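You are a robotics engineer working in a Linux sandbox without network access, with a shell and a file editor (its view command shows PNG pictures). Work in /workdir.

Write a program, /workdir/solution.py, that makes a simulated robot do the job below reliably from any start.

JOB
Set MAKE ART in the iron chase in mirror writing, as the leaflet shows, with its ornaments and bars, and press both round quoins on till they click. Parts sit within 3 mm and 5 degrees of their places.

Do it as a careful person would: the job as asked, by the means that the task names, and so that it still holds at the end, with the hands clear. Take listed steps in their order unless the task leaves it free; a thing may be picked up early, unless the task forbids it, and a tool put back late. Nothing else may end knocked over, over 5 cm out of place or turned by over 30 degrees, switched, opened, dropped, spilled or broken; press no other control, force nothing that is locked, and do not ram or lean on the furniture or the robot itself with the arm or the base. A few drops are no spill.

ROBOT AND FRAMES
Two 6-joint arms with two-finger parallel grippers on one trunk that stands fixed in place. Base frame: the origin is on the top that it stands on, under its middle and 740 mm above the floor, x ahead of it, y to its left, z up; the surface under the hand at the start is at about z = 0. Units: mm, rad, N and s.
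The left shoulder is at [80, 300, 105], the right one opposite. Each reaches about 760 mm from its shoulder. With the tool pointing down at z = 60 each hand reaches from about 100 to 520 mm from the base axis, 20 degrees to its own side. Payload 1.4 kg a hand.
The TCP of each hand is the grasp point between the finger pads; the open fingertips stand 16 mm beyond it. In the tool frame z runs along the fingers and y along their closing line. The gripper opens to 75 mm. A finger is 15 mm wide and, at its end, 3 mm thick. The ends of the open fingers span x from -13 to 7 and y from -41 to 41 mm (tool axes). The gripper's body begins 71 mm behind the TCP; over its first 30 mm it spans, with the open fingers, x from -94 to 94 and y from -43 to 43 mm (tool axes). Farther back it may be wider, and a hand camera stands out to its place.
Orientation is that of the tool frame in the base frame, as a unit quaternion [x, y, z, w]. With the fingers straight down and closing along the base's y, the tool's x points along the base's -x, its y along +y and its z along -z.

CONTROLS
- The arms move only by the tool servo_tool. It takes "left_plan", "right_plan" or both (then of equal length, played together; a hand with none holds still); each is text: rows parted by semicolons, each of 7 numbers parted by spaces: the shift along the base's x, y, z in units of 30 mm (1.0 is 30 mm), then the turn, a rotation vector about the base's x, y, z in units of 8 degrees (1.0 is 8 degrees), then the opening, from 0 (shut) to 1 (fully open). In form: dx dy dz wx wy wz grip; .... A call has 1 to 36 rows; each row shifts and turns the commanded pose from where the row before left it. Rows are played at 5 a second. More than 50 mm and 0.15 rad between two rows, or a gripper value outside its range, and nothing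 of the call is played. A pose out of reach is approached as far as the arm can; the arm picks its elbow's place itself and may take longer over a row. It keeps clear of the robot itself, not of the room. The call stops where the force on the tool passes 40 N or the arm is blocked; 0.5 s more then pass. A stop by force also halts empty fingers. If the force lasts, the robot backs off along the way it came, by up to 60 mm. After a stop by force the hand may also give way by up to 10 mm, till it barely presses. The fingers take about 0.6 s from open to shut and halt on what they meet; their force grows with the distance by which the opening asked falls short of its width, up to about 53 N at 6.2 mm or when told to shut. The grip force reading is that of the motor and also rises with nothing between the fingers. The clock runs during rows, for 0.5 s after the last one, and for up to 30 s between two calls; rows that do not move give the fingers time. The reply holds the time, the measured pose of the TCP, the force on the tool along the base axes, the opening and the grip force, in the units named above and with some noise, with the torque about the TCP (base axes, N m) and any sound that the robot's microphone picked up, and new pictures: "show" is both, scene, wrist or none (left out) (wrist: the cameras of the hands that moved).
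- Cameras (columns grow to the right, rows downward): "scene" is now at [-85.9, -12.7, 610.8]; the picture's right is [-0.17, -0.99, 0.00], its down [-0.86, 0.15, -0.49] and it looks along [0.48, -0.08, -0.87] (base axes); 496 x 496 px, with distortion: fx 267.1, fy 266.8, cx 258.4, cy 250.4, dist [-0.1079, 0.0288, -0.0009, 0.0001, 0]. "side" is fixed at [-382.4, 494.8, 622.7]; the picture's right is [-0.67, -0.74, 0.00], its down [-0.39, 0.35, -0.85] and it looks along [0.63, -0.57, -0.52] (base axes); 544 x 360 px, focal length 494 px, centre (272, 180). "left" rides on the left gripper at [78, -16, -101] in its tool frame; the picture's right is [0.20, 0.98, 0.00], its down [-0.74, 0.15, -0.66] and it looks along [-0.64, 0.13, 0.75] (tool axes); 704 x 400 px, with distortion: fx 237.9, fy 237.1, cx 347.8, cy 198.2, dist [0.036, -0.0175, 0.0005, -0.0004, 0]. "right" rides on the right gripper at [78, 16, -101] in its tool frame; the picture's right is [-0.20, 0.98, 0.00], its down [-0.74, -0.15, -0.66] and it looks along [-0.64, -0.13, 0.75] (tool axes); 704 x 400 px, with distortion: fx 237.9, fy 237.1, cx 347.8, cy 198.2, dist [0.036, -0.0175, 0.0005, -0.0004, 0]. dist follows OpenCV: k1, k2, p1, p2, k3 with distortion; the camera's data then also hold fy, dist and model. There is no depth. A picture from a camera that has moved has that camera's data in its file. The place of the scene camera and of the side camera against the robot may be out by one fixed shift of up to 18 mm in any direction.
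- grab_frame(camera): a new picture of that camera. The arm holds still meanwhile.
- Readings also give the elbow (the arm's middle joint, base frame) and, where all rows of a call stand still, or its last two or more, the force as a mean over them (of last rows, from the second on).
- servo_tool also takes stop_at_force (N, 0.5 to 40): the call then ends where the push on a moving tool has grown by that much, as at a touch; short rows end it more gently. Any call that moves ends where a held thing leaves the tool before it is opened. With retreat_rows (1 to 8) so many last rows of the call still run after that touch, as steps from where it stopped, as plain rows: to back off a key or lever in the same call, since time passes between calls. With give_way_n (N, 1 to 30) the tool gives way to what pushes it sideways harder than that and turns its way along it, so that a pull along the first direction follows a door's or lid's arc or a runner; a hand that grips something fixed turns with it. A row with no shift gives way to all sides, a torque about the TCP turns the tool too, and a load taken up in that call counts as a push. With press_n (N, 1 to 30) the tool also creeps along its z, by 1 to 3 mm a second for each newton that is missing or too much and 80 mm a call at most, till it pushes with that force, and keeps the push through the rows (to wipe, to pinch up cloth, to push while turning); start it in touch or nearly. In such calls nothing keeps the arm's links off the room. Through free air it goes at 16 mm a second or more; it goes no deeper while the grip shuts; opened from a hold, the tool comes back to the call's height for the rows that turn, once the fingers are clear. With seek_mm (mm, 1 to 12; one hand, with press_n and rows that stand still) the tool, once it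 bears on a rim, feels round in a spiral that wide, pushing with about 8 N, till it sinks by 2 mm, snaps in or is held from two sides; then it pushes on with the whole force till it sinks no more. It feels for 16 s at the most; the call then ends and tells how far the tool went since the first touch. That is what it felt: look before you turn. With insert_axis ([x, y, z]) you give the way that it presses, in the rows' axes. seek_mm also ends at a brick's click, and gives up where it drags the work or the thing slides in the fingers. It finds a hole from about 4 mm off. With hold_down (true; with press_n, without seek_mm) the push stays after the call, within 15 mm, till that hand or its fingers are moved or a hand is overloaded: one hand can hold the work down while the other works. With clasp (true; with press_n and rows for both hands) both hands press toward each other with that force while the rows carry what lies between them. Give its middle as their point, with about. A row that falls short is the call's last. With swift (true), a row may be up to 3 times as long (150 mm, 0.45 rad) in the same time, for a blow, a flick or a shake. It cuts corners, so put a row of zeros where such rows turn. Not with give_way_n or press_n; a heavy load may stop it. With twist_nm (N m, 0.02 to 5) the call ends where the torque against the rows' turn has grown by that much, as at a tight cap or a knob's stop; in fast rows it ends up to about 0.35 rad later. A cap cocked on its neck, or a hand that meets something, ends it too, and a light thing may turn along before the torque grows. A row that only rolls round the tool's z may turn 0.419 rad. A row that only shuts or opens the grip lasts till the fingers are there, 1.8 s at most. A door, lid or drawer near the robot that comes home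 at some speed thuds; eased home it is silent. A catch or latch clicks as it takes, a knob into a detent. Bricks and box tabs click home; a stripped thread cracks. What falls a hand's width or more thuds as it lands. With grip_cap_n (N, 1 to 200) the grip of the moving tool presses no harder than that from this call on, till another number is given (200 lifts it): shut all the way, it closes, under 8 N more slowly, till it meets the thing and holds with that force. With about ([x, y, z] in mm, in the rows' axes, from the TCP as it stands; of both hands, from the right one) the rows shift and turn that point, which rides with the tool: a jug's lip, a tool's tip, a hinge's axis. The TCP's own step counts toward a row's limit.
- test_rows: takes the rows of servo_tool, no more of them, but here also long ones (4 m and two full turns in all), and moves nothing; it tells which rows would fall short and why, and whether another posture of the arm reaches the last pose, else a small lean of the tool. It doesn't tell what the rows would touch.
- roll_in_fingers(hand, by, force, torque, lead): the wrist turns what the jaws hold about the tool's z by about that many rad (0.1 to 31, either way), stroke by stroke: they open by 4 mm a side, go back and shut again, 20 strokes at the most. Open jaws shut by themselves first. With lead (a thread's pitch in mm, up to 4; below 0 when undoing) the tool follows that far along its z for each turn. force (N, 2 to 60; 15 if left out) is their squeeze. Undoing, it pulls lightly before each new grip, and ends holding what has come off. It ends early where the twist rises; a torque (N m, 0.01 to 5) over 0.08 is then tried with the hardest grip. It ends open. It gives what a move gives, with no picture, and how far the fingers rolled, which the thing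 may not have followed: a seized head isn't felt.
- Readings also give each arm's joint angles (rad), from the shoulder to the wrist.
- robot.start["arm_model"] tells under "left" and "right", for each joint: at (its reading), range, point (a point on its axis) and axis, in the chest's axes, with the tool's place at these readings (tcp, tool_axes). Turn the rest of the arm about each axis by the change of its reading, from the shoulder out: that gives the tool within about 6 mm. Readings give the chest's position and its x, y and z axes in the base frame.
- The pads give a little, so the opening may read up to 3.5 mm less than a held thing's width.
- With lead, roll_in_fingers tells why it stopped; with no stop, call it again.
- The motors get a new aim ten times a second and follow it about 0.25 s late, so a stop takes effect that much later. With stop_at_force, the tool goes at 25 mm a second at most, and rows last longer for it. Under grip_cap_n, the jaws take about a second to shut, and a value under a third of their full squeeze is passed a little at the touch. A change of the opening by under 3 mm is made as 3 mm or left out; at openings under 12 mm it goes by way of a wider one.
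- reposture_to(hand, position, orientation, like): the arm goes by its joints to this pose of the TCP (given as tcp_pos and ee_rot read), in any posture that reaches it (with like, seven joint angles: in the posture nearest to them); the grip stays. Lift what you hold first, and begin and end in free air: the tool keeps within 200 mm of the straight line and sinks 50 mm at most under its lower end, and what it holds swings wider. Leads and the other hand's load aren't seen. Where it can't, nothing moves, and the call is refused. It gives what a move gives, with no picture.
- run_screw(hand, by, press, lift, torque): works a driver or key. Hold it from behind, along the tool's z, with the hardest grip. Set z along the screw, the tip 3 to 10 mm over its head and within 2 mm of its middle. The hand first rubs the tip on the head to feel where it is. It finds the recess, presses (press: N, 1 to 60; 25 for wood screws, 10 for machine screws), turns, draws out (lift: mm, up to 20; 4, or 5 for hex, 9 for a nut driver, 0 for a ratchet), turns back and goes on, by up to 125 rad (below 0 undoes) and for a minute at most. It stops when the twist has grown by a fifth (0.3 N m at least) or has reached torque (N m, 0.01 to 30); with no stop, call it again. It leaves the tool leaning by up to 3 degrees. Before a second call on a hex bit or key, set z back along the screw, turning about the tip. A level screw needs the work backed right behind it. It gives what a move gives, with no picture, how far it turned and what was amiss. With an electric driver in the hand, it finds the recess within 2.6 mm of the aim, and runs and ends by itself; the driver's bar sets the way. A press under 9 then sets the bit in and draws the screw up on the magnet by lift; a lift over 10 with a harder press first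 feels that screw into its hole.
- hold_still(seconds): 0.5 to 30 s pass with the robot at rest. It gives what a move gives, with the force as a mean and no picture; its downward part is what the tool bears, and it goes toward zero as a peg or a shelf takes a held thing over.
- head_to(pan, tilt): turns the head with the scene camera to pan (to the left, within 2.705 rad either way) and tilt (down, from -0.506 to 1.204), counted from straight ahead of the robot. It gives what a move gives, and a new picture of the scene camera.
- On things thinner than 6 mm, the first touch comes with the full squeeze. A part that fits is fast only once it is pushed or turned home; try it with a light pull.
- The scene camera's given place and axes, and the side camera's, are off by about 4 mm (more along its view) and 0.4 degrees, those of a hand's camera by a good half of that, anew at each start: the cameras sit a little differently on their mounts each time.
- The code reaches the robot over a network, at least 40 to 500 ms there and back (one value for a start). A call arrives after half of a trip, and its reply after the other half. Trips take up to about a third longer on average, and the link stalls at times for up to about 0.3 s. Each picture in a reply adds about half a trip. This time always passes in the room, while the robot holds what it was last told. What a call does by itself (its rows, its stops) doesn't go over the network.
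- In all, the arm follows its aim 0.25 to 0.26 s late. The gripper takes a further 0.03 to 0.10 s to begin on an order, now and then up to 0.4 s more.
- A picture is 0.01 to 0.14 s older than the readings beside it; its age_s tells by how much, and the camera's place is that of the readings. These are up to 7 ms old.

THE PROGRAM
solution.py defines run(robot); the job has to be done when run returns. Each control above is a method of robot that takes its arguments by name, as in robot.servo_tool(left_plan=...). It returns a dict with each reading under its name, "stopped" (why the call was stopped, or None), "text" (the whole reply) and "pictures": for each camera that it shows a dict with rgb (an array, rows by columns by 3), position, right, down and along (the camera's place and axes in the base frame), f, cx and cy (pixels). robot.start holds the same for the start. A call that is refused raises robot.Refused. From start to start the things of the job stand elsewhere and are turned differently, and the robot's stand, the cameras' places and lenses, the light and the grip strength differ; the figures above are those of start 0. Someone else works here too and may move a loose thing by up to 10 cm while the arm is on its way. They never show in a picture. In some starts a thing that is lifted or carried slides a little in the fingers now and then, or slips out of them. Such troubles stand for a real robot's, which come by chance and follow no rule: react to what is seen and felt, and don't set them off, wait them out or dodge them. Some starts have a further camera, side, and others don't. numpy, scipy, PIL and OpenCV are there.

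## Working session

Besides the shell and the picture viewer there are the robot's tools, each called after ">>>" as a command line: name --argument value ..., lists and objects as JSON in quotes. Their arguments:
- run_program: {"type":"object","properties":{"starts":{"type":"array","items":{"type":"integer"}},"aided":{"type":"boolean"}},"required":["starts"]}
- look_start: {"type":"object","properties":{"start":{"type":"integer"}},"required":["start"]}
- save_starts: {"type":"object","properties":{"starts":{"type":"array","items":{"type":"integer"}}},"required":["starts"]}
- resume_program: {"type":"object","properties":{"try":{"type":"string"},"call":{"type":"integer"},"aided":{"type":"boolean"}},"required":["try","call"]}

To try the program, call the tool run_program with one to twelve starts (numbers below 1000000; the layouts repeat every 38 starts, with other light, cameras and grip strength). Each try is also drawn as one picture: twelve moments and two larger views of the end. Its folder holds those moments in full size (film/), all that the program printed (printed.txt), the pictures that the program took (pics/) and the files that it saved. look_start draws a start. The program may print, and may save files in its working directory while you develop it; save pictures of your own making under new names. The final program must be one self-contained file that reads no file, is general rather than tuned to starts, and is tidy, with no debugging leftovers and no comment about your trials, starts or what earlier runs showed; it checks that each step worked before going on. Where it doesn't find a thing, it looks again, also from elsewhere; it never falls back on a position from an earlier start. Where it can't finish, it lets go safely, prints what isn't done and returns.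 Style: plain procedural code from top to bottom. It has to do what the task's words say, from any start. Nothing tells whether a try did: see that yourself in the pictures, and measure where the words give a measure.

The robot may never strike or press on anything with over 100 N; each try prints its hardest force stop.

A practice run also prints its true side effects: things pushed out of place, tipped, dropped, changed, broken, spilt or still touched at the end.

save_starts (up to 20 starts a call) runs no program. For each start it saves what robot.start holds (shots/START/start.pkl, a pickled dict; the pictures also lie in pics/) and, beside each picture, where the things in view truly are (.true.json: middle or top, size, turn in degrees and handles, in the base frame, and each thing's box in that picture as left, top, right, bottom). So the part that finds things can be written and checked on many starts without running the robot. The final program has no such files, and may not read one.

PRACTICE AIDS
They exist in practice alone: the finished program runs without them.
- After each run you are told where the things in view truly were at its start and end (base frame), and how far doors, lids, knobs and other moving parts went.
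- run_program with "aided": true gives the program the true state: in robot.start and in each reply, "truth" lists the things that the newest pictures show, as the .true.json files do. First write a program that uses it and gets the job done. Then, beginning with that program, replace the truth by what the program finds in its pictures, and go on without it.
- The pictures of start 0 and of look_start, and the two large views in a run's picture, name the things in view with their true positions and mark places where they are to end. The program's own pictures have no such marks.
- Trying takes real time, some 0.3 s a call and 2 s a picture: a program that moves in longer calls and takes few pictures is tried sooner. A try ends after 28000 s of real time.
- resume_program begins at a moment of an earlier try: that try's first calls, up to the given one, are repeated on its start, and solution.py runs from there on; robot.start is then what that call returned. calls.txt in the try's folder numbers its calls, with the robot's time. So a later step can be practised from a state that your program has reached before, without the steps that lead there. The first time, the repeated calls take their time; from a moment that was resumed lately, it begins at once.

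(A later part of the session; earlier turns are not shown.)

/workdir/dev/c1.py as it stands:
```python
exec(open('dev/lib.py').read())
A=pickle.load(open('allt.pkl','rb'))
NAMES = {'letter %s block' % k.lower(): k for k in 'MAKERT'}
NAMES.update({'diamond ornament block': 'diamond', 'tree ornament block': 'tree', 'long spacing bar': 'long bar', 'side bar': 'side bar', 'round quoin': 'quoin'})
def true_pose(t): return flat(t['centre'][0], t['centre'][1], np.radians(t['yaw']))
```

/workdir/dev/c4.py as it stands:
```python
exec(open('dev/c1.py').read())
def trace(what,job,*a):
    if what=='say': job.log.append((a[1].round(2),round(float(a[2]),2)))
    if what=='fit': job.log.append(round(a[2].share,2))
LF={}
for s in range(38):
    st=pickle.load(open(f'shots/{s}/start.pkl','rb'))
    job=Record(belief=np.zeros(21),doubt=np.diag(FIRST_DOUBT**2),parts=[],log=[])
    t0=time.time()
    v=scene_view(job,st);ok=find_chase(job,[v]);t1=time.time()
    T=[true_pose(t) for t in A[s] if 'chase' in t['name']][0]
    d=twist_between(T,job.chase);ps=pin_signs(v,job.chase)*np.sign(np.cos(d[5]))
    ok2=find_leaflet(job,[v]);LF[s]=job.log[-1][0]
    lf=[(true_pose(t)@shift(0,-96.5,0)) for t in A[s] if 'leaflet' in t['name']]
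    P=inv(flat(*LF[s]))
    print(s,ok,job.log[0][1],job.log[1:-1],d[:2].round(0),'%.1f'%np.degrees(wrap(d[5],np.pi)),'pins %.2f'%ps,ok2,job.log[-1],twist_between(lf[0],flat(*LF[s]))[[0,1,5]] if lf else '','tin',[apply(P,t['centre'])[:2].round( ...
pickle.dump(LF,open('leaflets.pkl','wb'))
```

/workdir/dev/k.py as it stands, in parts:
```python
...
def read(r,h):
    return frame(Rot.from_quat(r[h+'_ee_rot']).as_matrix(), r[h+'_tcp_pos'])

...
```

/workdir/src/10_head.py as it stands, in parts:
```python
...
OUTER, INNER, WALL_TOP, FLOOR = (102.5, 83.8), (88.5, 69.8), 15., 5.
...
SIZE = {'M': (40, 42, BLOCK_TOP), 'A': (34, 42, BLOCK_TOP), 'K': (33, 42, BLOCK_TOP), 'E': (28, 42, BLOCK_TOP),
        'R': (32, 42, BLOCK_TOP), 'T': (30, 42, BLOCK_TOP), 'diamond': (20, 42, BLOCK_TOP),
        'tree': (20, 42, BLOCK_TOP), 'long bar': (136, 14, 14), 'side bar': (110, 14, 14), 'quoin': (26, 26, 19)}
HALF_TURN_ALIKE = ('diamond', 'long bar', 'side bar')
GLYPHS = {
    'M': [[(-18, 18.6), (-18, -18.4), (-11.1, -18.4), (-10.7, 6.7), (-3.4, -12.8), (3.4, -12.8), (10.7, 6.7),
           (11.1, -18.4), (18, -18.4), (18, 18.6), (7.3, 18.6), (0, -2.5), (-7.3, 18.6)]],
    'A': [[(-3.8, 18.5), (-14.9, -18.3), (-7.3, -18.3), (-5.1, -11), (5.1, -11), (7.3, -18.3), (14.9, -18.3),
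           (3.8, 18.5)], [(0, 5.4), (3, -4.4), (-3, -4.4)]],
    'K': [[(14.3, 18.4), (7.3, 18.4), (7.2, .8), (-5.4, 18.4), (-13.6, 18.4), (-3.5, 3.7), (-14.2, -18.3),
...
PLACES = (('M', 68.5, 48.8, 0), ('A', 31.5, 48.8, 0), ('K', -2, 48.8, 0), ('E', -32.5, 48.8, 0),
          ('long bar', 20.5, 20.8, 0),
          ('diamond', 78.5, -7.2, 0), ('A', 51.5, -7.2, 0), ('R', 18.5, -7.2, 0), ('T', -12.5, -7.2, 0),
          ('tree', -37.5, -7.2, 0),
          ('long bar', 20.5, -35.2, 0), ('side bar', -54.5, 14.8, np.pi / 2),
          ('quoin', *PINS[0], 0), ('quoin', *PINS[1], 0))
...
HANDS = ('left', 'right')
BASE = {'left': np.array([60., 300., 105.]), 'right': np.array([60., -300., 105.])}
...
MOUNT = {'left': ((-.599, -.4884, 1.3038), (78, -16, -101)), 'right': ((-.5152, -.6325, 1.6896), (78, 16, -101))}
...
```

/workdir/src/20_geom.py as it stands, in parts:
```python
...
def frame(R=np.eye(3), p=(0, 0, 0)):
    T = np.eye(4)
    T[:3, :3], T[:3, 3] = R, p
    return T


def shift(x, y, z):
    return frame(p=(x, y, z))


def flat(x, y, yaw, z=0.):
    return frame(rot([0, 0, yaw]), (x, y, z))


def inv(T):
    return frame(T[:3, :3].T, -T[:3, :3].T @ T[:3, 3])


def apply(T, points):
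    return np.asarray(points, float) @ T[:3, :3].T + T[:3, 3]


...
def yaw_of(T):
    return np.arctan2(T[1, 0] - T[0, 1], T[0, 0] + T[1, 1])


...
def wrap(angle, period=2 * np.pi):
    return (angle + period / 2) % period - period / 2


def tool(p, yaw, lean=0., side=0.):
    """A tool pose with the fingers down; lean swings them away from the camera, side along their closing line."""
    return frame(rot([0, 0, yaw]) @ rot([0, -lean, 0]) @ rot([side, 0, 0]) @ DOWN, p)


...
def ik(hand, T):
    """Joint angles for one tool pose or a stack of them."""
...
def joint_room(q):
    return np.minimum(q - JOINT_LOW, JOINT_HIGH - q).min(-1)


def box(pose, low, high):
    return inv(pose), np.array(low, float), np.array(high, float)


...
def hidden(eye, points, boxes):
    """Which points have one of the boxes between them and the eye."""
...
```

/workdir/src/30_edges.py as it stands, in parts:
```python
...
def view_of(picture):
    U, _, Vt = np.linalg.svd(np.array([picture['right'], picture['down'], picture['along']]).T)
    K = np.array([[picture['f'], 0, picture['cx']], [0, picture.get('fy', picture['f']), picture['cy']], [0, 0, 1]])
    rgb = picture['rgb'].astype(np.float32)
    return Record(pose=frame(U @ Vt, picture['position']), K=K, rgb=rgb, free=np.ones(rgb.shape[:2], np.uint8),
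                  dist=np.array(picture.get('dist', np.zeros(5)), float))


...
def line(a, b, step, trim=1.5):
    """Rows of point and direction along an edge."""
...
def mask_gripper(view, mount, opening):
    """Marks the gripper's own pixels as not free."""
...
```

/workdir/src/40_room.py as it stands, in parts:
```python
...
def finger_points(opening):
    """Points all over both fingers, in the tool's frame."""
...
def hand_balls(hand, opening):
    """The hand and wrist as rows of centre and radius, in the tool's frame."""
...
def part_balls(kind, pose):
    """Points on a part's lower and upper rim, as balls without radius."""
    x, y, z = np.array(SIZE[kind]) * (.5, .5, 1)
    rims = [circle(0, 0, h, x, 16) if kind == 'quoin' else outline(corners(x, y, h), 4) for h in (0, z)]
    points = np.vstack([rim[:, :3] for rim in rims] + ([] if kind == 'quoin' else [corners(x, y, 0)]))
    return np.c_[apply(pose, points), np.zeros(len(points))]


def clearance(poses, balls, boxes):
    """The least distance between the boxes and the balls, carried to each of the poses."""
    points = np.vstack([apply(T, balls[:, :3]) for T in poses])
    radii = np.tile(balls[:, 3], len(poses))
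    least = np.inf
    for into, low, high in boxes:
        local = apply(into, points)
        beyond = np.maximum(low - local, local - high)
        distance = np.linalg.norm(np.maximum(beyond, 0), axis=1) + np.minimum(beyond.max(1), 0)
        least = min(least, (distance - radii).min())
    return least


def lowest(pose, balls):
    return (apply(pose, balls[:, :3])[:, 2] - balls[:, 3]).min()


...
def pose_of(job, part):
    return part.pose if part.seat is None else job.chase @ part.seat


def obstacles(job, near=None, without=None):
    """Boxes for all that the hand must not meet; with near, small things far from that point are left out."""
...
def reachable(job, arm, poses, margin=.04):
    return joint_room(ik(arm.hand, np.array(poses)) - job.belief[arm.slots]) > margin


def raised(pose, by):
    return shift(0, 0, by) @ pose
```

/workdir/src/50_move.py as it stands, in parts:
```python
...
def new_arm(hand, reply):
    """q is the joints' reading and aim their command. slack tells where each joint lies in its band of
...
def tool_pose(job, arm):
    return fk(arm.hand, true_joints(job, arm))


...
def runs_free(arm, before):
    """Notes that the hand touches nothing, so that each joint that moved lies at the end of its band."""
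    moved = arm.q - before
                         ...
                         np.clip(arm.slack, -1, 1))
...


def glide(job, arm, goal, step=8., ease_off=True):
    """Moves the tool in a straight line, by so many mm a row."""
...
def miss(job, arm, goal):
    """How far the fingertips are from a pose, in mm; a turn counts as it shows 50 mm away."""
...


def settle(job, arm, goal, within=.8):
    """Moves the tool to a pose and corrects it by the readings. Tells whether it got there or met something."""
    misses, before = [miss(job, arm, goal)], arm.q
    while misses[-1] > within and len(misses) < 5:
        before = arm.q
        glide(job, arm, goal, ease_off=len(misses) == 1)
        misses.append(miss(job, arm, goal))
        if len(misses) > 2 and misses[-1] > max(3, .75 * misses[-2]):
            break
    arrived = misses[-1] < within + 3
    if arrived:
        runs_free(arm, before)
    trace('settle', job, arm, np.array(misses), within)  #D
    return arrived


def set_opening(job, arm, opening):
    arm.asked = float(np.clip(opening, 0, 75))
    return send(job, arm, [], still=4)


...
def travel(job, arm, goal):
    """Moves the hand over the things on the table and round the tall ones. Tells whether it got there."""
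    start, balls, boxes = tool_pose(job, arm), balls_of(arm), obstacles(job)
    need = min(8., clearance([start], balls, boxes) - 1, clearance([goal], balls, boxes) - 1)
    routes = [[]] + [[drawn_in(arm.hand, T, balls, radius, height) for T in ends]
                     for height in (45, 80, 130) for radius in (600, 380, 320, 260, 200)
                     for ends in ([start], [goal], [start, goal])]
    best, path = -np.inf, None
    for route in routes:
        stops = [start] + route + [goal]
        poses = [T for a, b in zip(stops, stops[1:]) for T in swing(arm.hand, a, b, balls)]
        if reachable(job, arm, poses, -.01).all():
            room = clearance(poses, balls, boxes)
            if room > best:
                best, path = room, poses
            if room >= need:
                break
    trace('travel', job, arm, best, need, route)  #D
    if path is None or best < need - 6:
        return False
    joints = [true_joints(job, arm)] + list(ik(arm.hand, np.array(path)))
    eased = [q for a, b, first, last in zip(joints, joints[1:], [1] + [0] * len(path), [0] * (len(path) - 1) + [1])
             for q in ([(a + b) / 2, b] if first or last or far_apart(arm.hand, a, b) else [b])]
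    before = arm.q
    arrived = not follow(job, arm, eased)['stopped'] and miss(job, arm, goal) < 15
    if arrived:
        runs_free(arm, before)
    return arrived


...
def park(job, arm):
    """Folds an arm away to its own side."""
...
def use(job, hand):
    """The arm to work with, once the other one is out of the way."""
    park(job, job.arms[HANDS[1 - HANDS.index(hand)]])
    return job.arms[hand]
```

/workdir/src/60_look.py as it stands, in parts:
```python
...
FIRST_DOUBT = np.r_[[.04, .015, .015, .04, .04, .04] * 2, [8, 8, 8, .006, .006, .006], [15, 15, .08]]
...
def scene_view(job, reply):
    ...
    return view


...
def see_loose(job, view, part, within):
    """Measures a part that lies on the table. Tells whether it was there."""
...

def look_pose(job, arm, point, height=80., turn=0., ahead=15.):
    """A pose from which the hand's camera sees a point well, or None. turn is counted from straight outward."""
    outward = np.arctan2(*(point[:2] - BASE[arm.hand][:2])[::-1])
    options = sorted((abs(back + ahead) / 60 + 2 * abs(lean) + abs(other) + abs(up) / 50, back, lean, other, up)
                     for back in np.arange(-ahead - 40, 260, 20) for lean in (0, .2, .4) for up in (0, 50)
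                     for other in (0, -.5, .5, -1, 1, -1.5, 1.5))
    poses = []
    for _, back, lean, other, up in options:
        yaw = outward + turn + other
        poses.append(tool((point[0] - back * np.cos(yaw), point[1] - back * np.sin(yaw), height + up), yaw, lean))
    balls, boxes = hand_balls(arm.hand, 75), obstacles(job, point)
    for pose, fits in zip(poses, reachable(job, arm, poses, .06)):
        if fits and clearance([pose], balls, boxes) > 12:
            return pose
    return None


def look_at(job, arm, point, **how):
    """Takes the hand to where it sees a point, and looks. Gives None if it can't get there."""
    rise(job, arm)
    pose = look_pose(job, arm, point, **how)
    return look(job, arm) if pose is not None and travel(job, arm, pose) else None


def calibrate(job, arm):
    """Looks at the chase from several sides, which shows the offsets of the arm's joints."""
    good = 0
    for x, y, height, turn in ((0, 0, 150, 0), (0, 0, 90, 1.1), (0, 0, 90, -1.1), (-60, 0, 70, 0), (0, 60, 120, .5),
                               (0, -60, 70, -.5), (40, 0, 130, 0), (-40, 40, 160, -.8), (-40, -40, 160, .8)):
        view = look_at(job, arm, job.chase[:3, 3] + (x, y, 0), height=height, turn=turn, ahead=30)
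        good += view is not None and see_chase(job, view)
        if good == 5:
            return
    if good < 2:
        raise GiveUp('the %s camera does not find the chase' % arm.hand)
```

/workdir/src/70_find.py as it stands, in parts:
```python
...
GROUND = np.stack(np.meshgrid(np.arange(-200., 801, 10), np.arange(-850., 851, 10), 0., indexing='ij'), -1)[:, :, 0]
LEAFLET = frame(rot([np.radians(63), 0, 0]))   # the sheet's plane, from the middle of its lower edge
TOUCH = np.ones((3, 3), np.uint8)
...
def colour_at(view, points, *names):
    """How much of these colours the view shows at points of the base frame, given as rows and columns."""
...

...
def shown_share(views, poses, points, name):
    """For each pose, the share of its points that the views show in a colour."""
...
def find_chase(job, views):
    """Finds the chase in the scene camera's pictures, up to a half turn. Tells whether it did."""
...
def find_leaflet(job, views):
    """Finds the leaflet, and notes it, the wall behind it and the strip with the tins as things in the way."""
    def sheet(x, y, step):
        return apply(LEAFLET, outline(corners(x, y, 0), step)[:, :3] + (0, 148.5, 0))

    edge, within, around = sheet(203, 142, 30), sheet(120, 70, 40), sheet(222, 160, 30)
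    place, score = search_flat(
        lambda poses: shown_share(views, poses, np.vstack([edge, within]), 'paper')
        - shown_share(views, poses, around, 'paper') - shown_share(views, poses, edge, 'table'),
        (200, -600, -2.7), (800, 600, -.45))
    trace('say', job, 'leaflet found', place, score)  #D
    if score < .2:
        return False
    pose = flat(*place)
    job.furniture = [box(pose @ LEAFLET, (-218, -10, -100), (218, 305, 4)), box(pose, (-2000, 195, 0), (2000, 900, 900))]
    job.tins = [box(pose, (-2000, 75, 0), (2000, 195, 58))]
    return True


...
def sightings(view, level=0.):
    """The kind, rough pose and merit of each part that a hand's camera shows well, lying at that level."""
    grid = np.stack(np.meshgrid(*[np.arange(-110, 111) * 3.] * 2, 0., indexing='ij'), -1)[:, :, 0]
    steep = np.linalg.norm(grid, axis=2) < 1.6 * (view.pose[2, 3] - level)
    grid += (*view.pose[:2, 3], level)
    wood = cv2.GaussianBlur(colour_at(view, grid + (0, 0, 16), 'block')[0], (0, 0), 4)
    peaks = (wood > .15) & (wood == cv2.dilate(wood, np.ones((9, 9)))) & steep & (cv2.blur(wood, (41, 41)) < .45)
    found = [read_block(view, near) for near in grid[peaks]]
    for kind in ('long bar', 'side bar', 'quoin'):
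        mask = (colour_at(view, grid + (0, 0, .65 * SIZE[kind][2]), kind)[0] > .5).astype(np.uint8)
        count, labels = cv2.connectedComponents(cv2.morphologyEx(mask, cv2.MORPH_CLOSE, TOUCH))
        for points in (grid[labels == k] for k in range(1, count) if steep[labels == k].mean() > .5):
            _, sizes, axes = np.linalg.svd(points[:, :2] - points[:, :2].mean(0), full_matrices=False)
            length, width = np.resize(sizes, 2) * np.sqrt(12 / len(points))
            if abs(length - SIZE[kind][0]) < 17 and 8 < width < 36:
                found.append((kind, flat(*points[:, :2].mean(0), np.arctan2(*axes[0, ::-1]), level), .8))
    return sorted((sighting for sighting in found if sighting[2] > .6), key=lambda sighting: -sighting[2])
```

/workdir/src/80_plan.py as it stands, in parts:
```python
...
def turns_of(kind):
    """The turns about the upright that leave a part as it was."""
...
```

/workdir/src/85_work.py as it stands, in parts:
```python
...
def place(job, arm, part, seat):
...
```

```bash
cd /workdir && python3 - <<'E'
s=open('src/70_find.py').read()
s=s.replace("np.radians(63)","np.radians(58)").replace("(0, 148.5, 0)","(0, 156, 0)").replace("sheet(203, 142, 30), sheet(120, 70, 40), sheet(222, 160, 30)","sheet(205, 151, 30), sheet(120, 70, 40), sheet(218, 164, 30)")
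s=s.replace("box(pose @ LEAFLET, (-218, -10, -100), (218, 305, 4)), box(pose, (-2000, 195, 0), (2000, 900, 900))","box(pose @ LEAFLET, (-218, -10, -100), (218, 320, 6)), box(pose, (-2000, 185, 0), (2000, 900, 900))")
s=s.replace("(-2000, 75, 0), (2000, 195, 58)","(-2000, 50, 0), (2000, 185, 58)")
open('src/70_find.py','w').write(s)
E
sed -i 's/shift(0,-96.5,0)/shift(0,-87,0)/' dev/c4.py; python3 dev/c4.py 2>&1 | sed 's/array//g' | cut -d' ' -f1,8- | cut -c1-150
cat > dev/c7.py <<'E'
exec(open('dev/c1.py').read())
tot=0;bad=0;t0=time.time();ms=[]
for s in range(38):
    st=pickle.load(open(f'shots/{s}/start.pkl','rb'))
    for h in HANDS:
        v=view_of(st['pictures'][h]);arm=new_arm(h,st);mask_gripper(v,arm.mount,75)
        S=sightings(v);out=[]
        for k,P,m in S:
            T=[(np.linalg.norm(P[:2,3]-t['centre'][:2]),t) for t in A[s] if t['name'] in NAMES]
            d,t=min(T,key=lambda x:x[0]);per=2*np.pi/len(turns_of(k)) if k!='quoin' else 1e-3
            e=np.degrees(wrap(yaw_of(P)-np.radians(t['yaw']),per))
            good=d<40 and NAMES[t['name']]==k and abs(e)<12
            tot+=1;bad+=not good
            if good: ms.append(m)
            else: out.append((k,round(float(m),2),NAMES[t['name']],round(d),round(e)))
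        if out: print(s,h,out)
print(tot,bad,np.percentile(ms,[0,5,25,50,100]),(time.time()-t0)/76)
E
python3 dev/c7.py
```

```text
0 pins 0.22 True (([514.79, -64.  ,  -1.56]), 0.84)  tin [([-433.,  124.])] part 10.0 0.7 0.6
1 pins 0.25 True (([484.14, 301.84,  -1.59]), 0.81)  tin [] part -49.0 0.7 0.6
2 pins 0.25 True (([554.88, -41.39,  -1.54]), 0.86)  tin [([-357.,  155.])] part -48.0 0.7 0.6
3 0.2 pins 0.07 True (([547.99,  73.75,  -1.58]), 0.76) [ -7.02 -12.15   0.01] tin [] part -21.0 0.7 0.6
4 0.0 pins 0.10 True (([ 416.28, -154.62,   -2.31]), 0.67) [ 0.01 -7.13  0.03] tin [] part -117.0 0.8 0.6
5 pins 0.26 True (([497.75, 233.1 ,  -1.65]), 0.83)  tin [([-446.,  101.])] part -54.0 0.7 0.6
6 pins 0.50 True (([ 561.48, -183.01,   -1.64]), 0.66) [-0.36  6.26  0.  ] tin [] part -50.0 0.7 0.6
7 -0.2 pins 0.27 True (([ 560.51, -196.23,   -1.54]), 0.54) [-0.34 13.48 -0.  ] tin [] part 45.0 0.7 0.6
8 -0.3 pins 0.27 True (([543.56, -94.58,  -1.49]), 0.79)  tin [([-402.,  173.])] part -33.0 0.7 0.6
9 0.0 pins 0.07 True (([530.33, -43.03,  -1.66]), 0.76)  tin [([-377.,  136.])] part -16.0 0.7 0.6
10 pins 0.39 True (([ 536.75, -181.47,   -1.59]), 0.59) [ 6.01 -1.16 -0.  ] tin [] part -63.0 0.7 0.6
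11 pins 0.15 True (([464.84, -87.41,  -2.25]), 0.73) [-3.01  7.15  0.  ] tin [] part -15.0 0.8 0.6
12 0.0 pins 0.40 True (([ 679.26, -260.31,   -1.71]), 0.34) [-14.32 120.95  -0.03] tin [] part -155.0 0.7 0.6
13 0.5 pins 0.33 True (([545.58, -49.17,  -1.56]), 0.79)  tin [([-367.,  157.])] part -33.0 0.7 0.6
14 pins 0.18 True (([ 560.77, -173.47,   -1.61]), 0.69) [ 8.34 -5.92  0.01] tin [] part -61.0 0.7 0.6
15 pins 0.20 True (([ 568.7 , -353.11,   -1.54]), 0.91)  tin [([-569.,  148.])] part -4.0 0.7 0.6
16 pins 0.09 True (([554.02, -55.95,  -1.56]), 0.74)  tin [([-374.,  149.])] part -50.0 0.7 0.6
17 0.0 pins 0.13 True (([ 559.43, -363.32,   -1.59]), 0.91)  tin [([-586.,  128.])] part -52.0 0.7 0.6
18 0.8 pins 0.23 True (([540.66, -33.8 ,  -1.55]), 0.85)  tin [([-350.,  166.])] part -38.0 0.6 0.6
19 pins 0.33 True (([620.54, -67.95,  -0.87]), 0.83)  tin [([-469.,  119.])] part 25.0 0.7 0.6
20 pins 0.17 True (([ 371.17, -176.35,   -2.37]), 0.74) [ 3.28 -0.26  0.04] tin [] part -0.0 0.7 0.6
21 pins 0.13 True (([495.96, 244.91,  -1.54]), 0.83)  tin [] part -62.0 0.7 0.6
22 pins 0.20 True (([567.07, -90.4 ,  -1.55]), 0.8)  tin [([-408.,  140.])] part 38.0 0.6 0.6
23 -0.3 pins 0.35 True (([ 692.66, -233.93,   -1.62]), 0.39) [-11.65 137.97   0.02] tin [] part -200.0 0.7 0.6
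24 -0.2 pins 0.16 True (([ 565.91, -117.36,   -1.6 ]), 0.77)  tin [([-441.,  105.])] part -101.0 0.7 0.6
25 pins 0.16 True (([492.13, -16.5 ,  -1.62]), 0.67)  tin [([-394.,  138.])] part -0.0 0.7 0.6
26 pins 0.27 True (([538.16, -68.7 ,  -1.56]), 0.75)  tin [([-387.,  165.])] part -34.0 0.7 0.6
27 pins 0.41 True (([550.88, -90.84,  -1.51]), 0.79)  tin [([-402.,  158.])] part -28.0 0.7 0.6
28 8.] -0.8 pins 0.17 True (([567.12,  17.23,  -1.56]), 0.73)  tin [([-301.,  135.])] part -61.0 0.7 0.6
29 pins 0.09 True (([508.3 , -99.73,  -1.6 ]), 0.76)  tin [([-473.,  112.])] part -100.0 0.7 0.6
30 pins 0.22 True (([540.39, -20.41,  -1.53]), 0.77)  tin [([-434.,  176.])] part -32.0 0.6 0.6
31 pins 0.16 True (([ 571.56, -125.97,   -1.56]), 0.62)  tin [([-445.,  117.])] part -65.0 0.7 0.6
32 pins 0.35 True (([ 441.81, -107.1 ,   -2.27]), 0.66) [-5.85 -9.76  0.02] tin [] part -49.0 0.7 0.6
33 pins 0.18 True (([ 559.49, -187.87,   -1.63]), 0.53) [-2.8   4.23 -0.01] tin [] part -78.0 0.7 0.6
34 -0.1 pins 0.20 True (([560.38,  97.85,  -1.54]), 0.66) [ 9.46 -9.8   0.01] tin [] part -29.0 0.7 0.6
35 -0.2 pins 0.30 True (([573.66, -81.05,  -1.58]), 0.71)  tin [([-402.,  122.])] part -57.0 0.7 0.6
36 pins 0.29 True (([ 569.26, -259.83,   -1.57]), 0.9)  tin [([-480.,  115.])] part -55.0 0.7 0.6
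37 0.1 pins 0.32 True (([546.49,  92.05,  -1.65]), 0.78) [  6.54 -11.31   0.01] tin [] part 18.0 0.7 0.6
4 right [('T', 0.64, 'quoin', 212, 175)]
5 left [('diamond', 0.61, 'diamond', 19, 17)]
7 right [('T', 0.6, 'long bar', 116, 80)]
20 right [('A', 0.61, 'side bar', 120, -108)]
22 right [('T', 0.61, 'K', 31, -40)]
29 right [('T', 0.61, 'long bar', 193, -5)]
35 left [('R', 0.74, 'R', 45, 11)]
189 7 [0.6  0.76 0.8  0.8  0.96] 0.13542767261203967
```

```bash
cd /workdir && python3 - <<'E'
s=open('src/70_find.py').read()
s=s.replace("""sheet(205, 151, 30), sheet(120, 70, 40), sheet(218, 164, 30)
""","""sheet(205, 151, 30), sheet(120, 70, 40), sheet(218, 164, 30)
    before = line((-200, -14, 0), (200, -14, 0), 25)[:, :3]
""").replace("""        - shown_share(views, poses, around, 'paper') - shown_share(views, poses, edge, 'table'),
""","""        - shown_share(views, poses, around, 'paper') - shown_share(views, poses, edge, 'table')
        + .4 * shown_share(views, poses, before, 'table'),
""").replace("if score < .2:","if score < .55:").replace("sighting[2] > .6)","sighting[2] > .67)")
open('src/70_find.py','w').write(s)

s=open('src/40_room.py').read()
a=s.index("def clearance(");b=s.index("def lowest(")
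s=s[:a]+'''def distances(points, boxes):
    """How far each point is from the nearest box; inside one it is below zero."""
    least = np.full(points.shape[:-1], np.inf)
    for into, low, high in boxes:
        local = apply(into, points)
        beyond = np.maximum(low - local, local - high)
        least = np.minimum(least, np.linalg.norm(np.maximum(beyond, 0), axis=-1) + np.minimum(beyond.max(-1), 0))
    return least


def clearance(poses, balls, boxes):
    """The least distance between the boxes and the balls, carried to each of the poses."""
    return (distances(np.array([apply(T, balls[:, :3]) for T in poses]), boxes) - balls[:, 3]).min()


'''+s[b:]
open('src/40_room.py','w').write(s)

s=open('src/60_look.py').read()
a=s.index("def look_pose(");b=s.index("def look_at(")
s=s[:a]+'''def look_pose(job, arm, point, height=130., turn=0., behind=.4):
    """A pose from which the hand's camera sees a point well, or None. turn is counted from straight outward;
    behind is the angle by which the camera looks back from the way of the fingers."""
    outward = np.arctan2(*(point[:2] - BASE[arm.hand][:2])[::-1])
    options = sorted((2.5 * abs(angle - behind) + 2 * abs(lean) + abs(other) + abs(up) / 60, angle, lean, other, up)
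                     for angle in (behind, .15, .28, .55) for lean in (0, .2, .4, .6, .8) for up in (0, 50, -35, 100)
                     for other in (0, -.5, .5, -1, 1, -1.5, 1.5))
    poses = []
    for _, angle, lean, other, up in options:
        pose = tool((0, 0, max(height + up, 60)), 0, lean)
        eye = apply(pose, MOUNT[arm.hand][1])
        poses.append(flat(*point[:2], outward + turn + other) @ shift(-eye[0] - eye[2] * np.tan(lean - angle), 0, 0) @ pose)
    balls, boxes = hand_balls(arm.hand, 75), obstacles(job, point) + job.tins
    for pose, fits in zip(poses, reachable(job, arm, poses, .06)):
        if fits and clearance([pose], balls, boxes) > 15:
            return pose
    return None


'''+s[b:]
s=s.replace("turn=turn, ahead=30)","turn=turn, behind=.5)")
open('src/60_look.py','w').write(s)

s=open('src/50_move.py').read()
s=s.replace("""    need = min(8., clearance([start], balls, boxes) - 1, clearance([goal], balls, boxes) - 1)
""","""    if clearance([start, goal], balls, job.tins) > 9:
        boxes += job.tins
    need = min(8., clearance([start, goal], balls, boxes) - 1)
""")
a=s.index("def settle(");b=s.index("def set_opening(")
s=s[:a]+'''def settle(job, arm, goal, within=1., tries=3):
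    """Moves the tool to a pose and corrects it by the readings. Tells whether it got there or met something."""
    misses, before = [miss(job, arm, goal)], arm.q
    while misses[-1] > within * (1 + .2 * (len(misses) - 1)) and len(misses) <= tries:
        before = arm.q
        stopped = glide(job, arm, goal, ease_off=len(misses) == 1)['stopped']
        misses.append(miss(job, arm, goal))
        if stopped or tool_pose(job, arm)[2, 3] > goal[2, 3] + (6 if len(misses) == 2 else 3.5):
            trace('settle', job, arm, np.array(misses), 'BLOCKED')  #D
            return False
    arrived = misses[-1] < within + 3.5
    if arrived:
        runs_free(arm, before)
    trace('settle', job, arm, np.array(misses), within)  #D
    return arrived


'''+s[b:]
s=s.replace("""    park(job, job.arms[HANDS[1 - HANDS.index(hand)]])
    return job.arms[hand]""","""    park(job, job.arms[HANDS[1 - HANDS.index(hand)]])
    job.hand = hand
    return job.arms[hand]""")
open('src/50_move.py','w').write(s)
E
cat > src/80_plan.py <<'E'
# ---------------------------------------------------------------- choosing grips

HOVER = 34.   # how far over a grip or a place the hand stops to look
TIP_HEIGHT = {'long bar': 3.5, 'side bar': 3.5, 'quoin': 8.}   # of the fingertips over a part's underside; blocks: 7
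SHUT = finger_points(0)


def grips_for(kind):
    """Ways to hold a part. pose is the tool's pose in the part's frame."""
    if kind == 'quoin':
        holds = [(yaw, 0.) for yaw in np.arange(16) * np.pi / 8]
    elif kind in GLYPHS:
        holds = [(yaw, 0.) for yaw in np.arange(4) * np.pi / 2]
    else:
        holds = [(yaw, along) for yaw in (0, np.pi) for along in (0, -22, 22, -34, 34, -46, 46)]
    grips = []
    for yaw, along in holds:
        for lean in np.radians((0, 8, 16, 24, 32, 40, -10, -20)):
            pose = tool((along, 0, 0), yaw, lean) @ shift(1.5, 0, -8)
            grips.append(Record(pose=raised(pose, TIP_HEIGHT.get(kind, 7.) - apply(pose, SHUT)[:, 2].min()),
                                width=SIZE[kind][int(abs(np.cos(yaw)) > .5)],
                                cost=(lean / .3) ** 2 * (1 if lean > 0 else 2) + (along / 35) ** 2))
    return grips


def turns_of(kind):
    """The turns about the upright that leave a part as it was."""
    count = 16 if kind == 'quoin' else 2 if kind in HALF_TURN_ALIKE else 1
    return [flat(0, 0, 2 * np.pi * k / count) for k in range(count)]


def strain(job, arm, poses):
    """A cost for working at each pose: nothing with room in all joints, and infinite out of reach."""
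    poses = np.array(poses)
    room = np.minimum(*[joint_room(ik(arm.hand, raised(poses, up)) - job.belief[arm.slots]) for up in (0, HOVER)])
    return np.where(room > .05, 3 * np.maximum(0, 1 - room / .3) ** 2, np.inf)


def room_on_way_down(pose, balls, boxes):
    return clearance([raised(pose, up) for up in (0, 6, 14, HOVER)], balls, boxes)


def opening_for(job, arm, part, grip, pose):
    """The widest useful opening with which the hand gets down to a part at that pose, or None."""
    goal = pose @ grip.pose
    boxes = obstacles(job, goal[:3, 3], part)
    for extra, need in ((20, 6), (14, 4), (9, 2), (6, 1)):
        balls = hand_balls(arm.hand, grip.width + extra)
        if lowest(goal, balls[balls[:, 3] > 0]) > 6 and room_on_way_down(goal, balls, boxes) > need:
            return grip.width + extra
    return None


def drop_for(job, arm, part, in_hand, width, seat):
    """Where to set a part down, short of its seat, so that it and the fingers have room. Gives seat and room."""
    goal = job.chase @ seat @ inv(in_hand)
    boxes, hand = obstacles(job, goal[:3, 3], part), hand_balls(arm.hand, width + 3)
    if part.kind == 'quoin':
        return seat, room_on_way_down(goal, hand, boxes)
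    balls = np.vstack([hand, part_balls(part.kind, in_hand)])
    boxes = [b for b in boxes if clearance([goal], balls, [b]) < 25]
    offsets = np.array([(-x, -y, 0) for x in (4, 5.5, 7, 8.5, 10, 12, 15) for y in (4, 5.5, 7, 8.5, 10, 12, 15)])
    points = apply(goal, balls[:, :3]) + (offsets @ job.chase[:3, :3].T)[:, None]
    rooms = np.minimum(*[(distances(points + (0, 0, up), boxes) - balls[:, 3]).min(1) for up in (0, 9)])
    best = np.argmax(np.minimum(rooms, 4.5) + offsets.sum(1) / 10)
    return shift(*offsets[best]) @ seat, rooms[best]


def ways_to_pick(job, part):
    """The grips with which the arms can take a part from where it lies, cheapest first."""
    ways, grips, pose = [], grips_for(part.kind), pose_of(job, part)
    for arm in job.arms.values():
        for number, cost in enumerate(strain(job, arm, [pose @ grip.pose for grip in grips])):
            grip = grips[number]
            opening = opening_for(job, arm, part, grip, pose) if cost < np.inf else None
            if opening:
                ways.append(Record(arm=arm, grip=grip, number=number, opening=opening, seat=None, spot=None,
                                   cost=cost + grip.cost + (20 - opening + grip.width) ** 2 / 60
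                                   + .3 * (arm.hand != job.hand)))
    return sorted(ways, key=lambda way: way.cost)


def ways_to_set(job, part, seat):
    """The grips with which the arms can set a part in its seat, cheapest first."""
    ways, grips, rooms = [], grips_for(part.kind), {}
    for arm in job.arms.values():
        for turn in turns_of(part.kind):
            for number, cost in enumerate(strain(job, arm, [job.chase @ seat @ turn @ grip.pose for grip in grips])):
                grip = grips[number]
                key = arm.hand, np.rint(100 * turn @ grip.pose).astype(int).tobytes()
                if cost < np.inf and key not in rooms:
                    rooms[key] = drop_for(job, arm, part, inv(grip.pose), grip.width, seat @ turn)[1]
                if cost < np.inf and rooms[key] > 1:
                    ways.append(Record(arm=arm, grip=grip, number=number, seat=seat @ turn,
                                       cost=cost + max(0, 3 - rooms[key])))
    return sorted(ways, key=lambda way: way.cost + way.grip.cost)


def free_spots(job, part):
    """Poses on the table with room round them for a part."""
    clear = cv2.erode(table_top(job).astype(np.uint8), np.ones((15, 15), np.uint8)) > 0
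    points = GROUND[::3, ::3][(clear & job.bare)[::3, ::3]]
    points = points[(points[:, 0] > 100) & (points[:, 0] < 500) & (np.abs(points[:, 1]) < 480)]
    spots = np.array([flat(x, y, yaw) for x, y, _ in points for yaw in np.arange(12) * np.pi / 6]).reshape(-1, 4, 4)
    along = np.array([(k * (SIZE[part.kind][0] - 14) / 4, 0, 5, 1) for k in range(-2, 3)])
    points = np.einsum('pij,nj->pni', spots, along)[..., :3]
    return spots[distances(points, obstacles(job, without=part) + job.tins).min(1) > 48]


def plan_relay(job, part, picks, sets):
    """The cheapest way to lay a part on the table so that a second grip takes it to its seat, or None."""
    spots = free_spots(job, part)
    if not (len(spots) and picks and sets):
        return None
    picks, sets = picks[:16], sets[:16 * len(turns_of(part.kind)):len(turns_of(part.kind))]
    first = np.array([way.cost + strain(job, way.arm, spots @ way.grip.pose) for way in picks])
    second = np.array([way.cost + way.grip.cost + strain(job, way.arm, spots @ way.grip.pose) for way in sets])
    carried = sum(np.linalg.norm(spots[:, :2, 3] - T[:2, 3], axis=1) for T in (pose_of(job, part), job.chase))
    costs = first.min(0) + second.min(0) + carried / 500
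    for k in np.argsort(costs)[:min(200, np.isfinite(costs).sum())]:
        ways = picks[first[:, k].argmin()], sets[second[:, k].argmin()]
        if all(opening_for(job, way.arm, part, way.grip, spots[k]) == way.grip.width + 20 for way in ways):
            return Record(**dict(vars(ways[0]), spot=spots[k], cost=costs[k] + 2.5))
    return None


def plan_for(job, part, seat):
    """The cheapest way to get a part to its seat, with one grip or by way of the table, or None."""
    picks, sets = ways_to_pick(job, part), ways_to_set(job, part, seat)
    taking = {(way.arm.hand, way.number): way for way in picks}
    plans = [Record(**dict(vars(pick), seat=way.seat, cost=pick.cost + way.cost))
             for way in sets for pick in [taking.get((way.arm.hand, way.number))] if pick]
    if not plans or min(plan.cost for plan in plans) > 3.5 and not part.relayed:
        plans.append(plan_relay(job, part, picks, sets))
    return min(filter(None, plans), key=lambda plan: plan.cost, default=None)


def plan_push(job, part, axis, gap):
    """An arm and a pose of its shut fingers behind a part, for pushing it along the chase's x (0) or y (1)."""
    way = np.eye(3)[axis]
    size = np.array(SIZE[part.kind], float)
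    own = int(abs(part.seat[axis, 1]) > .7)
    inward = np.sign(part.seat[axis, own]) * np.eye(3)[own]
    top, options = FLOOR + size[2], []
    for yaw, cost in ((90, 0), (-90, 0), (180, .5), (120, 1), (-120, 1), (150, 1.5), (-150, 1.5), (65, 2), (-65, 2)):
        for lean in (0, .15, .3, .45, -.2):
            for side in (0, .15, -.15, .3, -.3):
                pose = tool((0, 0, 0), axis * np.pi / 2 + np.radians(yaw), lean, side)
                pose = raised(pose, top - 10 - apply(pose, SHUT)[:, 2].min())
                points = apply(pose, SHUT)
                front = (points @ way)[points[:, 2] < top + .5].max()
                tip = points[points[:, 2] < top - 7]
                if front - (tip @ way).max() > 3.5:
                    continue
                touch = tip.mean(0) * (1 - way) * (1, 1, 0) + front * way
                for along in (0, 17, -17, 27, -27) if size[1 - own] > 50 else (0,):
                    face = apply(part.seat, np.eye(3)[1 - own] * along - inward * size[own] / 2) * (1, 1, 0)
                    options.append((cost + (lean / .25) ** 2 + (side / .15) ** 2 + abs(along) / 30,
                                    shift(*(face - touch)) @ pose))
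    ranked = []
    for arm in job.arms.values():
        costs = sum(strain(job, arm, [job.chase @ shift(*(way * by)) @ pose for _, pose in options])
                    for by in (-5, gap + 6))
        ranked += [(cost + more / 2 + 1.5 * (arm.hand != job.hand), arm, pose)
                   for (cost, pose), more in zip(options, costs) if more < np.inf]
    boxes = obstacles(job, pose_of(job, part)[:3, 3], part)
    for _, arm, pose in sorted(ranked, key=lambda option: option[0]):
        balls = hand_balls(arm.hand, 0)
        if room_on_way_down(job.chase @ shift(*(way * -5)) @ pose, balls, boxes) > 2.5 and \
                clearance([job.chase @ shift(*(way * gap)) @ pose], balls, boxes) > 1:
            return arm, pose
    return None, None


E
cat >> src/70_find.py <<'E'


def new_part(kind, pose):
    """seat is its pose in the chase once it lies there, and place the number of its place in the form."""
    return Record(kind=kind, pose=pose, seat=None, place=None, held=False, relayed=False, merit=0.)


def loose_parts(job, kind=None):
    return [part for part in job.parts if part.seat is None and not part.held and kind in (None, part.kind)]


def note_ground(job, view):
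    job.bare |= colour_at(view, GROUND, 'table')[0] > .9


def table_top(job):
    """Which points of the ground lie on the table."""
    bare = cv2.morphologyEx(job.bare.astype(np.uint8), cv2.MORPH_OPEN, np.ones((5, 5), np.uint8))
    return cv2.fillConvexPoly(np.zeros_like(bare), cv2.convexHull(cv2.findNonZero(bare)), 1) > 0


def note_parts(job, view):
    """Adds the loose parts that a hand's camera shows to those that are known."""
    note_ground(job, view)
    for kind, pose, merit in sightings(view):
        same = [part for part in job.parts
                if not part.held and np.linalg.norm(pose_of(job, part)[:2, 3] - pose[:2, 3]) < 22]
        if any(part.seat is not None or part.merit >= merit and part.kind != kind for part in same) or \
                hidden(view.pose[:3, 3], pose[None, :3, 3], job.furniture)[0]:
            continue
        known, part = job.parts, new_part(kind, pose)
        job.parts = [other for other in known if not any(other is twin for twin in same)] + [part]
        part.merit = max([merit] + [twin.merit for twin in same])
        if not see_loose(job, view, part, 4.):
            job.parts = known


def scene_views(job, pans):
    return [scene_view(job, job.robot.head_to(pan=float(pan), tilt=1.1)) for pan in pans]


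def lacking(job):
    """The kinds of which fewer parts are known than the form needs."""
    kinds = [place[0] for place in PLACES]
    return [kind for kind in SIZE if sum(part.kind == kind for part in job.parts) < kinds.count(kind)]


def search_table(job):
    """Looks for the parts that are lacking: first where the scene camera shows colour, then where it shows nothing."""
    for arm in job.arms.values():
        park(job, arm)
    job.bare[:] = False
    interest = np.ones(job.bare.shape, np.float32)
    for view in scene_views(job, (.7, -.7, 0)):
        note_ground(job, view)
        coloured = sum(colour_at(view, GROUND + (0, 0, 12), 'block', 'long bar', 'side bar', 'quoin'))
        behind = hidden(view.pose[:3, 3], GROUND.reshape(-1, 3), job.furniture).reshape(coloured.shape)
        interest = np.maximum(interest, 300 * coloured * ~behind * (cv2.blur(coloured, (11, 11)) < .4))
    nearness = {hand: np.linalg.norm(GROUND[..., :2] - BASE[hand][:2], axis=2) for hand in HANDS}
    interest *= table_top(job) & (np.minimum(*nearness.values()) < 680)
    for _ in range(40):
        interest[job.bare & (interest <= 1) | (distances(GROUND + (0, 0, 8), obstacles(job)) < 16)] = 0
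        dense = cv2.GaussianBlur(interest, (0, 0), 3.5)
        if not lacking(job) or dense.max() < .12:
            return
        cell = np.unravel_index(np.argmax(dense * (1 + 3 * (nearness[job.hand] < 420))), dense.shape)
        point = GROUND[cell]
        for hand in sorted(HANDS, key=lambda hand: nearness[hand][cell] - 60 * (hand == job.hand)):
            if look_pose(job, job.arms[hand], point) is not None:
                view = look_at(job, use(job, hand), point)
                if view is not None:
                    note_parts(job, view)
                    break
        interest[np.linalg.norm(GROUND - point, axis=2) < 50] = 0


E
cat > dev/c8.py <<'E'
exec(open('dev/c1.py').read())
def seat_of(place): return flat(*place[1:], FLOOR)
def truth_job(s):
    st=pickle.load(open(f'shots/{s}/start.pkl','rb'))
    job=Record(arms={h:new_arm(h,st) for h in HANDS},belief=np.zeros(21),doubt=np.diag(FIRST_DOUBT**2),parts=[],hand='left',bare=np.zeros(GROUND.shape[:2],bool))
    v=scene_view(job,st);find_chase(job,[v]);assert find_leaflet(job,[v]);note_ground(job,v)
    T=[true_pose(t) for t in A[s] if 'chase' in t['name']][0];job.chase=T
    job.parts=[new_part(NAMES[t['name']],true_pose(t)) for t in A[s] if t['name'] in NAMES]
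    return job
if __name__=='__main__':
  for s in map(int,sys.argv[1:]):
    t0=time.time();job=truth_job(s);out=[]
    for pl in PLACES:
        seat=seat_of(pl);txt=pl[0][:4]+':'
        for k in range(3):
            plans=[(p,plan_for(job,p,seat)) for p in loose_parts(job,pl[0])]
            ok=[x for x in plans if x[1]]
            if not ok:
                part=plans[0][0];txt+='NONE(%d,%d)'%(len(ways_to_pick(job,part)),len(ways_to_set(job,part,seat)))+str(part.pose[:2,3]);break
            part,plan=min(ok,key=lambda x:x[1].cost);job.hand=plan.arm.hand
            txt+='%s%.0f'%(job.hand[0],plan.cost)
            if plan.spot is None: break
            part.pose=plan.spot;part.relayed=True;txt+='>'
        if pl[0]!='quoin':
            part.seat=shift(-4,-4,0)@seat
            for ax in (0,1):
                if plan_push(job,part,ax,4)[0] is None: txt+='!push%d'%ax
        part.seat=seat;out.append(txt)
    print(s,' '.join(out),'%.0fs'%(time.time()-t0),flush=True)
E
export OMP_NUM_THREADS=1 OPENBLAS_NUM_THREADS=1; (python3 dev/c8.py $(seq 0 18) > v/p1.txt 2>&1 &) ; python3 dev/c8.py $(seq 19 37) > v/p2.txt 2>&1; sleep 10; cat v/p1.txt v/p2.txt
```

```text
Still running in the background as job /tmp/bash_jobs.1000/c0be5f400ff3 (pid 3050).
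```

```bash
cd /workdir && cat v/p1.txt v/p2.txt
```

```text
0 M:l2 A:l1 K:l1 E:l0 long:r0 diam:l1 A:r1 R:NONE(0,29)[ 154. -262.] T:l1 tree:l0 long:r2 side:r1 quoi:r0 quoi:r0 34s
1 M:l0 A:l0 K:l0 E:l0 long:l0 diam:l1 A:l2 R:l0 T:l0 tree:l0 long:l2 side:l2 quoi:l0 quoi:l0 42s
2 M:l3>r0 A:l1 K:l1 E:l4>l0 long:r0 diam:l1 A:l1 R:l0 T:l0 tree:l0 long:l2 side:r2 quoi:r0 quoi:r1 29s
3 M:l1 A:l0 K:l0 E:l0 long:l0 diam:NONE(0,50)[150. 329.] A:l1 R:l0 T:l0 tree:l1 long:r3 side:r2 quoi:r1 quoi:r1 29s
4 M:l2 A:l0 K:l0 E:l0 long:l0 diam:l0 A:l2 R:l0 T:l10>l0 tree:l1 long:l2 side:r2 quoi:r0 quoi:l0 48s
5 M:l0 A:l0 K:l0 E:l0 long:l0 diam:l0 A:l0 R:l0 T:l0 tree:l0 long:l2 side:l1 quoi:l0 quoi:l2 34s
6 M:r1 A:r0 K:r0 E:l4>r0 long:r0 diam:l4>r0 A:r3 R:l4 T:l3>r0 tree:r3 long:r2 side:r1 quoi:r0 quoi:r0 32s
7 M:r0 A:l4>r0 K:r2 E:l4>r0 long:r0 diam:l6 A:l4>r0 R:r0 T:l4 tree:r0 long:r1 side:r1 quoi:r0 quoi:r0 29s
8 M:r0 A:r0 K:l4 E:l3>r0 long:r0 diam:l4>r0 A:r1 R:r0 T:r1 tree:l3>r0 long:r1 side:r1 quoi:r0 quoi:r0 32s
9 M:r0 A:r1 K:l1 E:l1 long:r0 diam:l1 A:l1 R:l0 T:l0 tree:l0 long:r2 side:r2 quoi:r0 quoi:r1 31s
10 M:l3>r0 A:r0 K:l4>r0 E:r0 long:r0 diam:r0 A:l4>r0 R:r0 T:l3>r0 tree:l2 long:r2 side:r2 quoi:r0 quoi:r0 33s
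11 M:l0 A:l0 K:l0 E:l4>l0 long:l0 diam:l0 A:l0 R:l0 T:l9>l0 tree:l7>l0 long:l2 side:r3 quoi:r1 quoi:r0 45s
12 M:r1 A:l4>r0 K:l8>r0 E:l2 long:r0 diam:r0 A:l6>r1 R:r2 T:r1 tree:r1 long:r1 side:r1 quoi:r0 quoi:r0 29s
13 M:l0 A:l0 K:l0 E:l0 long:r0 diam:l0 A:l0 R:l0 T:l0 tree:l0 long:l2 side:r2 quoi:r0 quoi:r0 44s
14 M:r0 A:r0 K:r0 E:r0 long:r0 diam:NONE(0,46)[ 159. -276.] A:r2 R:r3 T:l4>r0 tree:r1 long:r2 side:r1 quoi:r0 quoi:r1 29s
15 M:r0 A:r0 K:r0 E:r0 long:r0 diam:r0 A:r0 R:r0 T:r1 tree:r3 long:r2 side:r1 quoi:r0 quoi:r0 32s
16 M:l0 A:l0 K:l2 E:l0 long:r1 diam:l1 A:l2 R:l0 T:l0 tree:r0 long:r2 side:r2 quoi:r0 quoi:r0 29s
19 M:r0 A:r0 K:r0 E:r1 long:r0 diam:r0 A:r0 R:r0 T:r1 tree:l4>r0 long:r4 side:r2 quoi:r1 quoi:r3 27s
20 M:l1 A:l1 K:l0 E:l0 long:r0 diam:l1 A:l9>l0 R:l0 T:l0 tree:l0 long:r4 side:r1 quoi:r0 quoi:r5 52s
21 M:l0 A:l0 K:l0 E:l1 long:l0 diam:l0 A:l0 R:l0 T:l0 tree:l0 long:l2 side:l1 quoi:l0 quoi:l1 26s
22 M:l1 A:r1 K:r1 E:l1 long:r0 diam:l1 A:l7>l0 R:l0 T:l0 tree:l0 long:r2 side:r1 quoi:r0 quoi:r1 29s
23 M:r0 A:r2 K:r0 E:r0 long:r0 diam:r0 A:l4 R:r1 T:l2 tree:l1 long:r2 side:r1 quoi:r0 quoi:r0 32s
24 M:l4>r0 A:r0 K:r0 E:r2 long:r0 diam:l2 A:r1 R:l4>r0 T:r0 tree:r3>r0 long:r2 side:r1 quoi:r0 quoi:r0 39s
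25 M:l3>r0 A:l1 K:l0 E:l0 long:r0 diam:l1 A:l0 R:l0 T:l0 tree:l1 long:r2 side:r2 quoi:r0 quoi:r0 33s
26 M:r1 A:l1 K:l1 E:l0 long:r0 diam:r1 A:l1 R:r0 T:r0 tree:l1 long:l2 side:r2 quoi:r0 quoi:r0 34s
27 M:l1 A:l0 K:l0 E:l1 long:r0 diam:r0 A:r1 R:r1 T:l1 tree:r0 long:r1 side:r1 quoi:r0 quoi:r0 28s
28 M:l0 A:l0 K:r0 E:l1 long:r0 diam:l9 A:NONE(0,30)[147. 292.] R:r1 T:l0 tree:l1 long:r2 side:r2 quoi:r1 quoi:r1 29s
29 M:r0 A:r1 K:r0 E:NONE(0,24)[153. 311.] long:r0 diam:r0 A:l1 R:l1 T:l0 tree:l0 long:r2 side:r1 quoi:r0 quoi:r0 33s
30 M:l3 A:l0 K:l0 E:l1 long:l0 diam:l0 A:l0 R:r5>l0 T:l0 tree:l0 long:r2 side:r4 quoi:l2 quoi:r1 28s
31 M:r0 A:r0 K:l4>r0 E:r0 long:r0 diam:l1 A:l1 R:l3>r0 T:r0 tree:l4>r0 long:r1 side:r2 quoi:r0 quoi:r0 28s
32 M:l3 A:l0 K:l1 E:l4 long:l0 diam:l0 A:l0 R:l6 T:l0 tree:l0 long:l1 side:l3 quoi:l0 quoi:r0 36s
33 M:r0 A:r1 K:l4>r0 E:r0 long:r0 diam:r2 A:l4 R:r3 T:l3>r0 tree:r1 long:r1 side:r1 quoi:r0 quoi:r0 31s
34 M:l0 A:l4>l0 K:l0 E:l0 long:l0 diam:l0 A:l4>l0 R:l3 T:l1 tree:l0 long:r3 side:r5>l2 quoi:l0 quoi:l0 35s
35 M:l1 A:l1 K:l0 E:l0 long:r0 diam:r0 A:l1 R:l1 T:l0 tree:r1 long:r1 side:r2 quoi:l0 quoi:r0 33s
36 M:r0 A:r1 K:r0 E:r0 long:r0 diam:r3 A:r1 R:r3 T:r0 tree:r0 long:r2 side:r2 quoi:r0 quoi:r0 26s
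```

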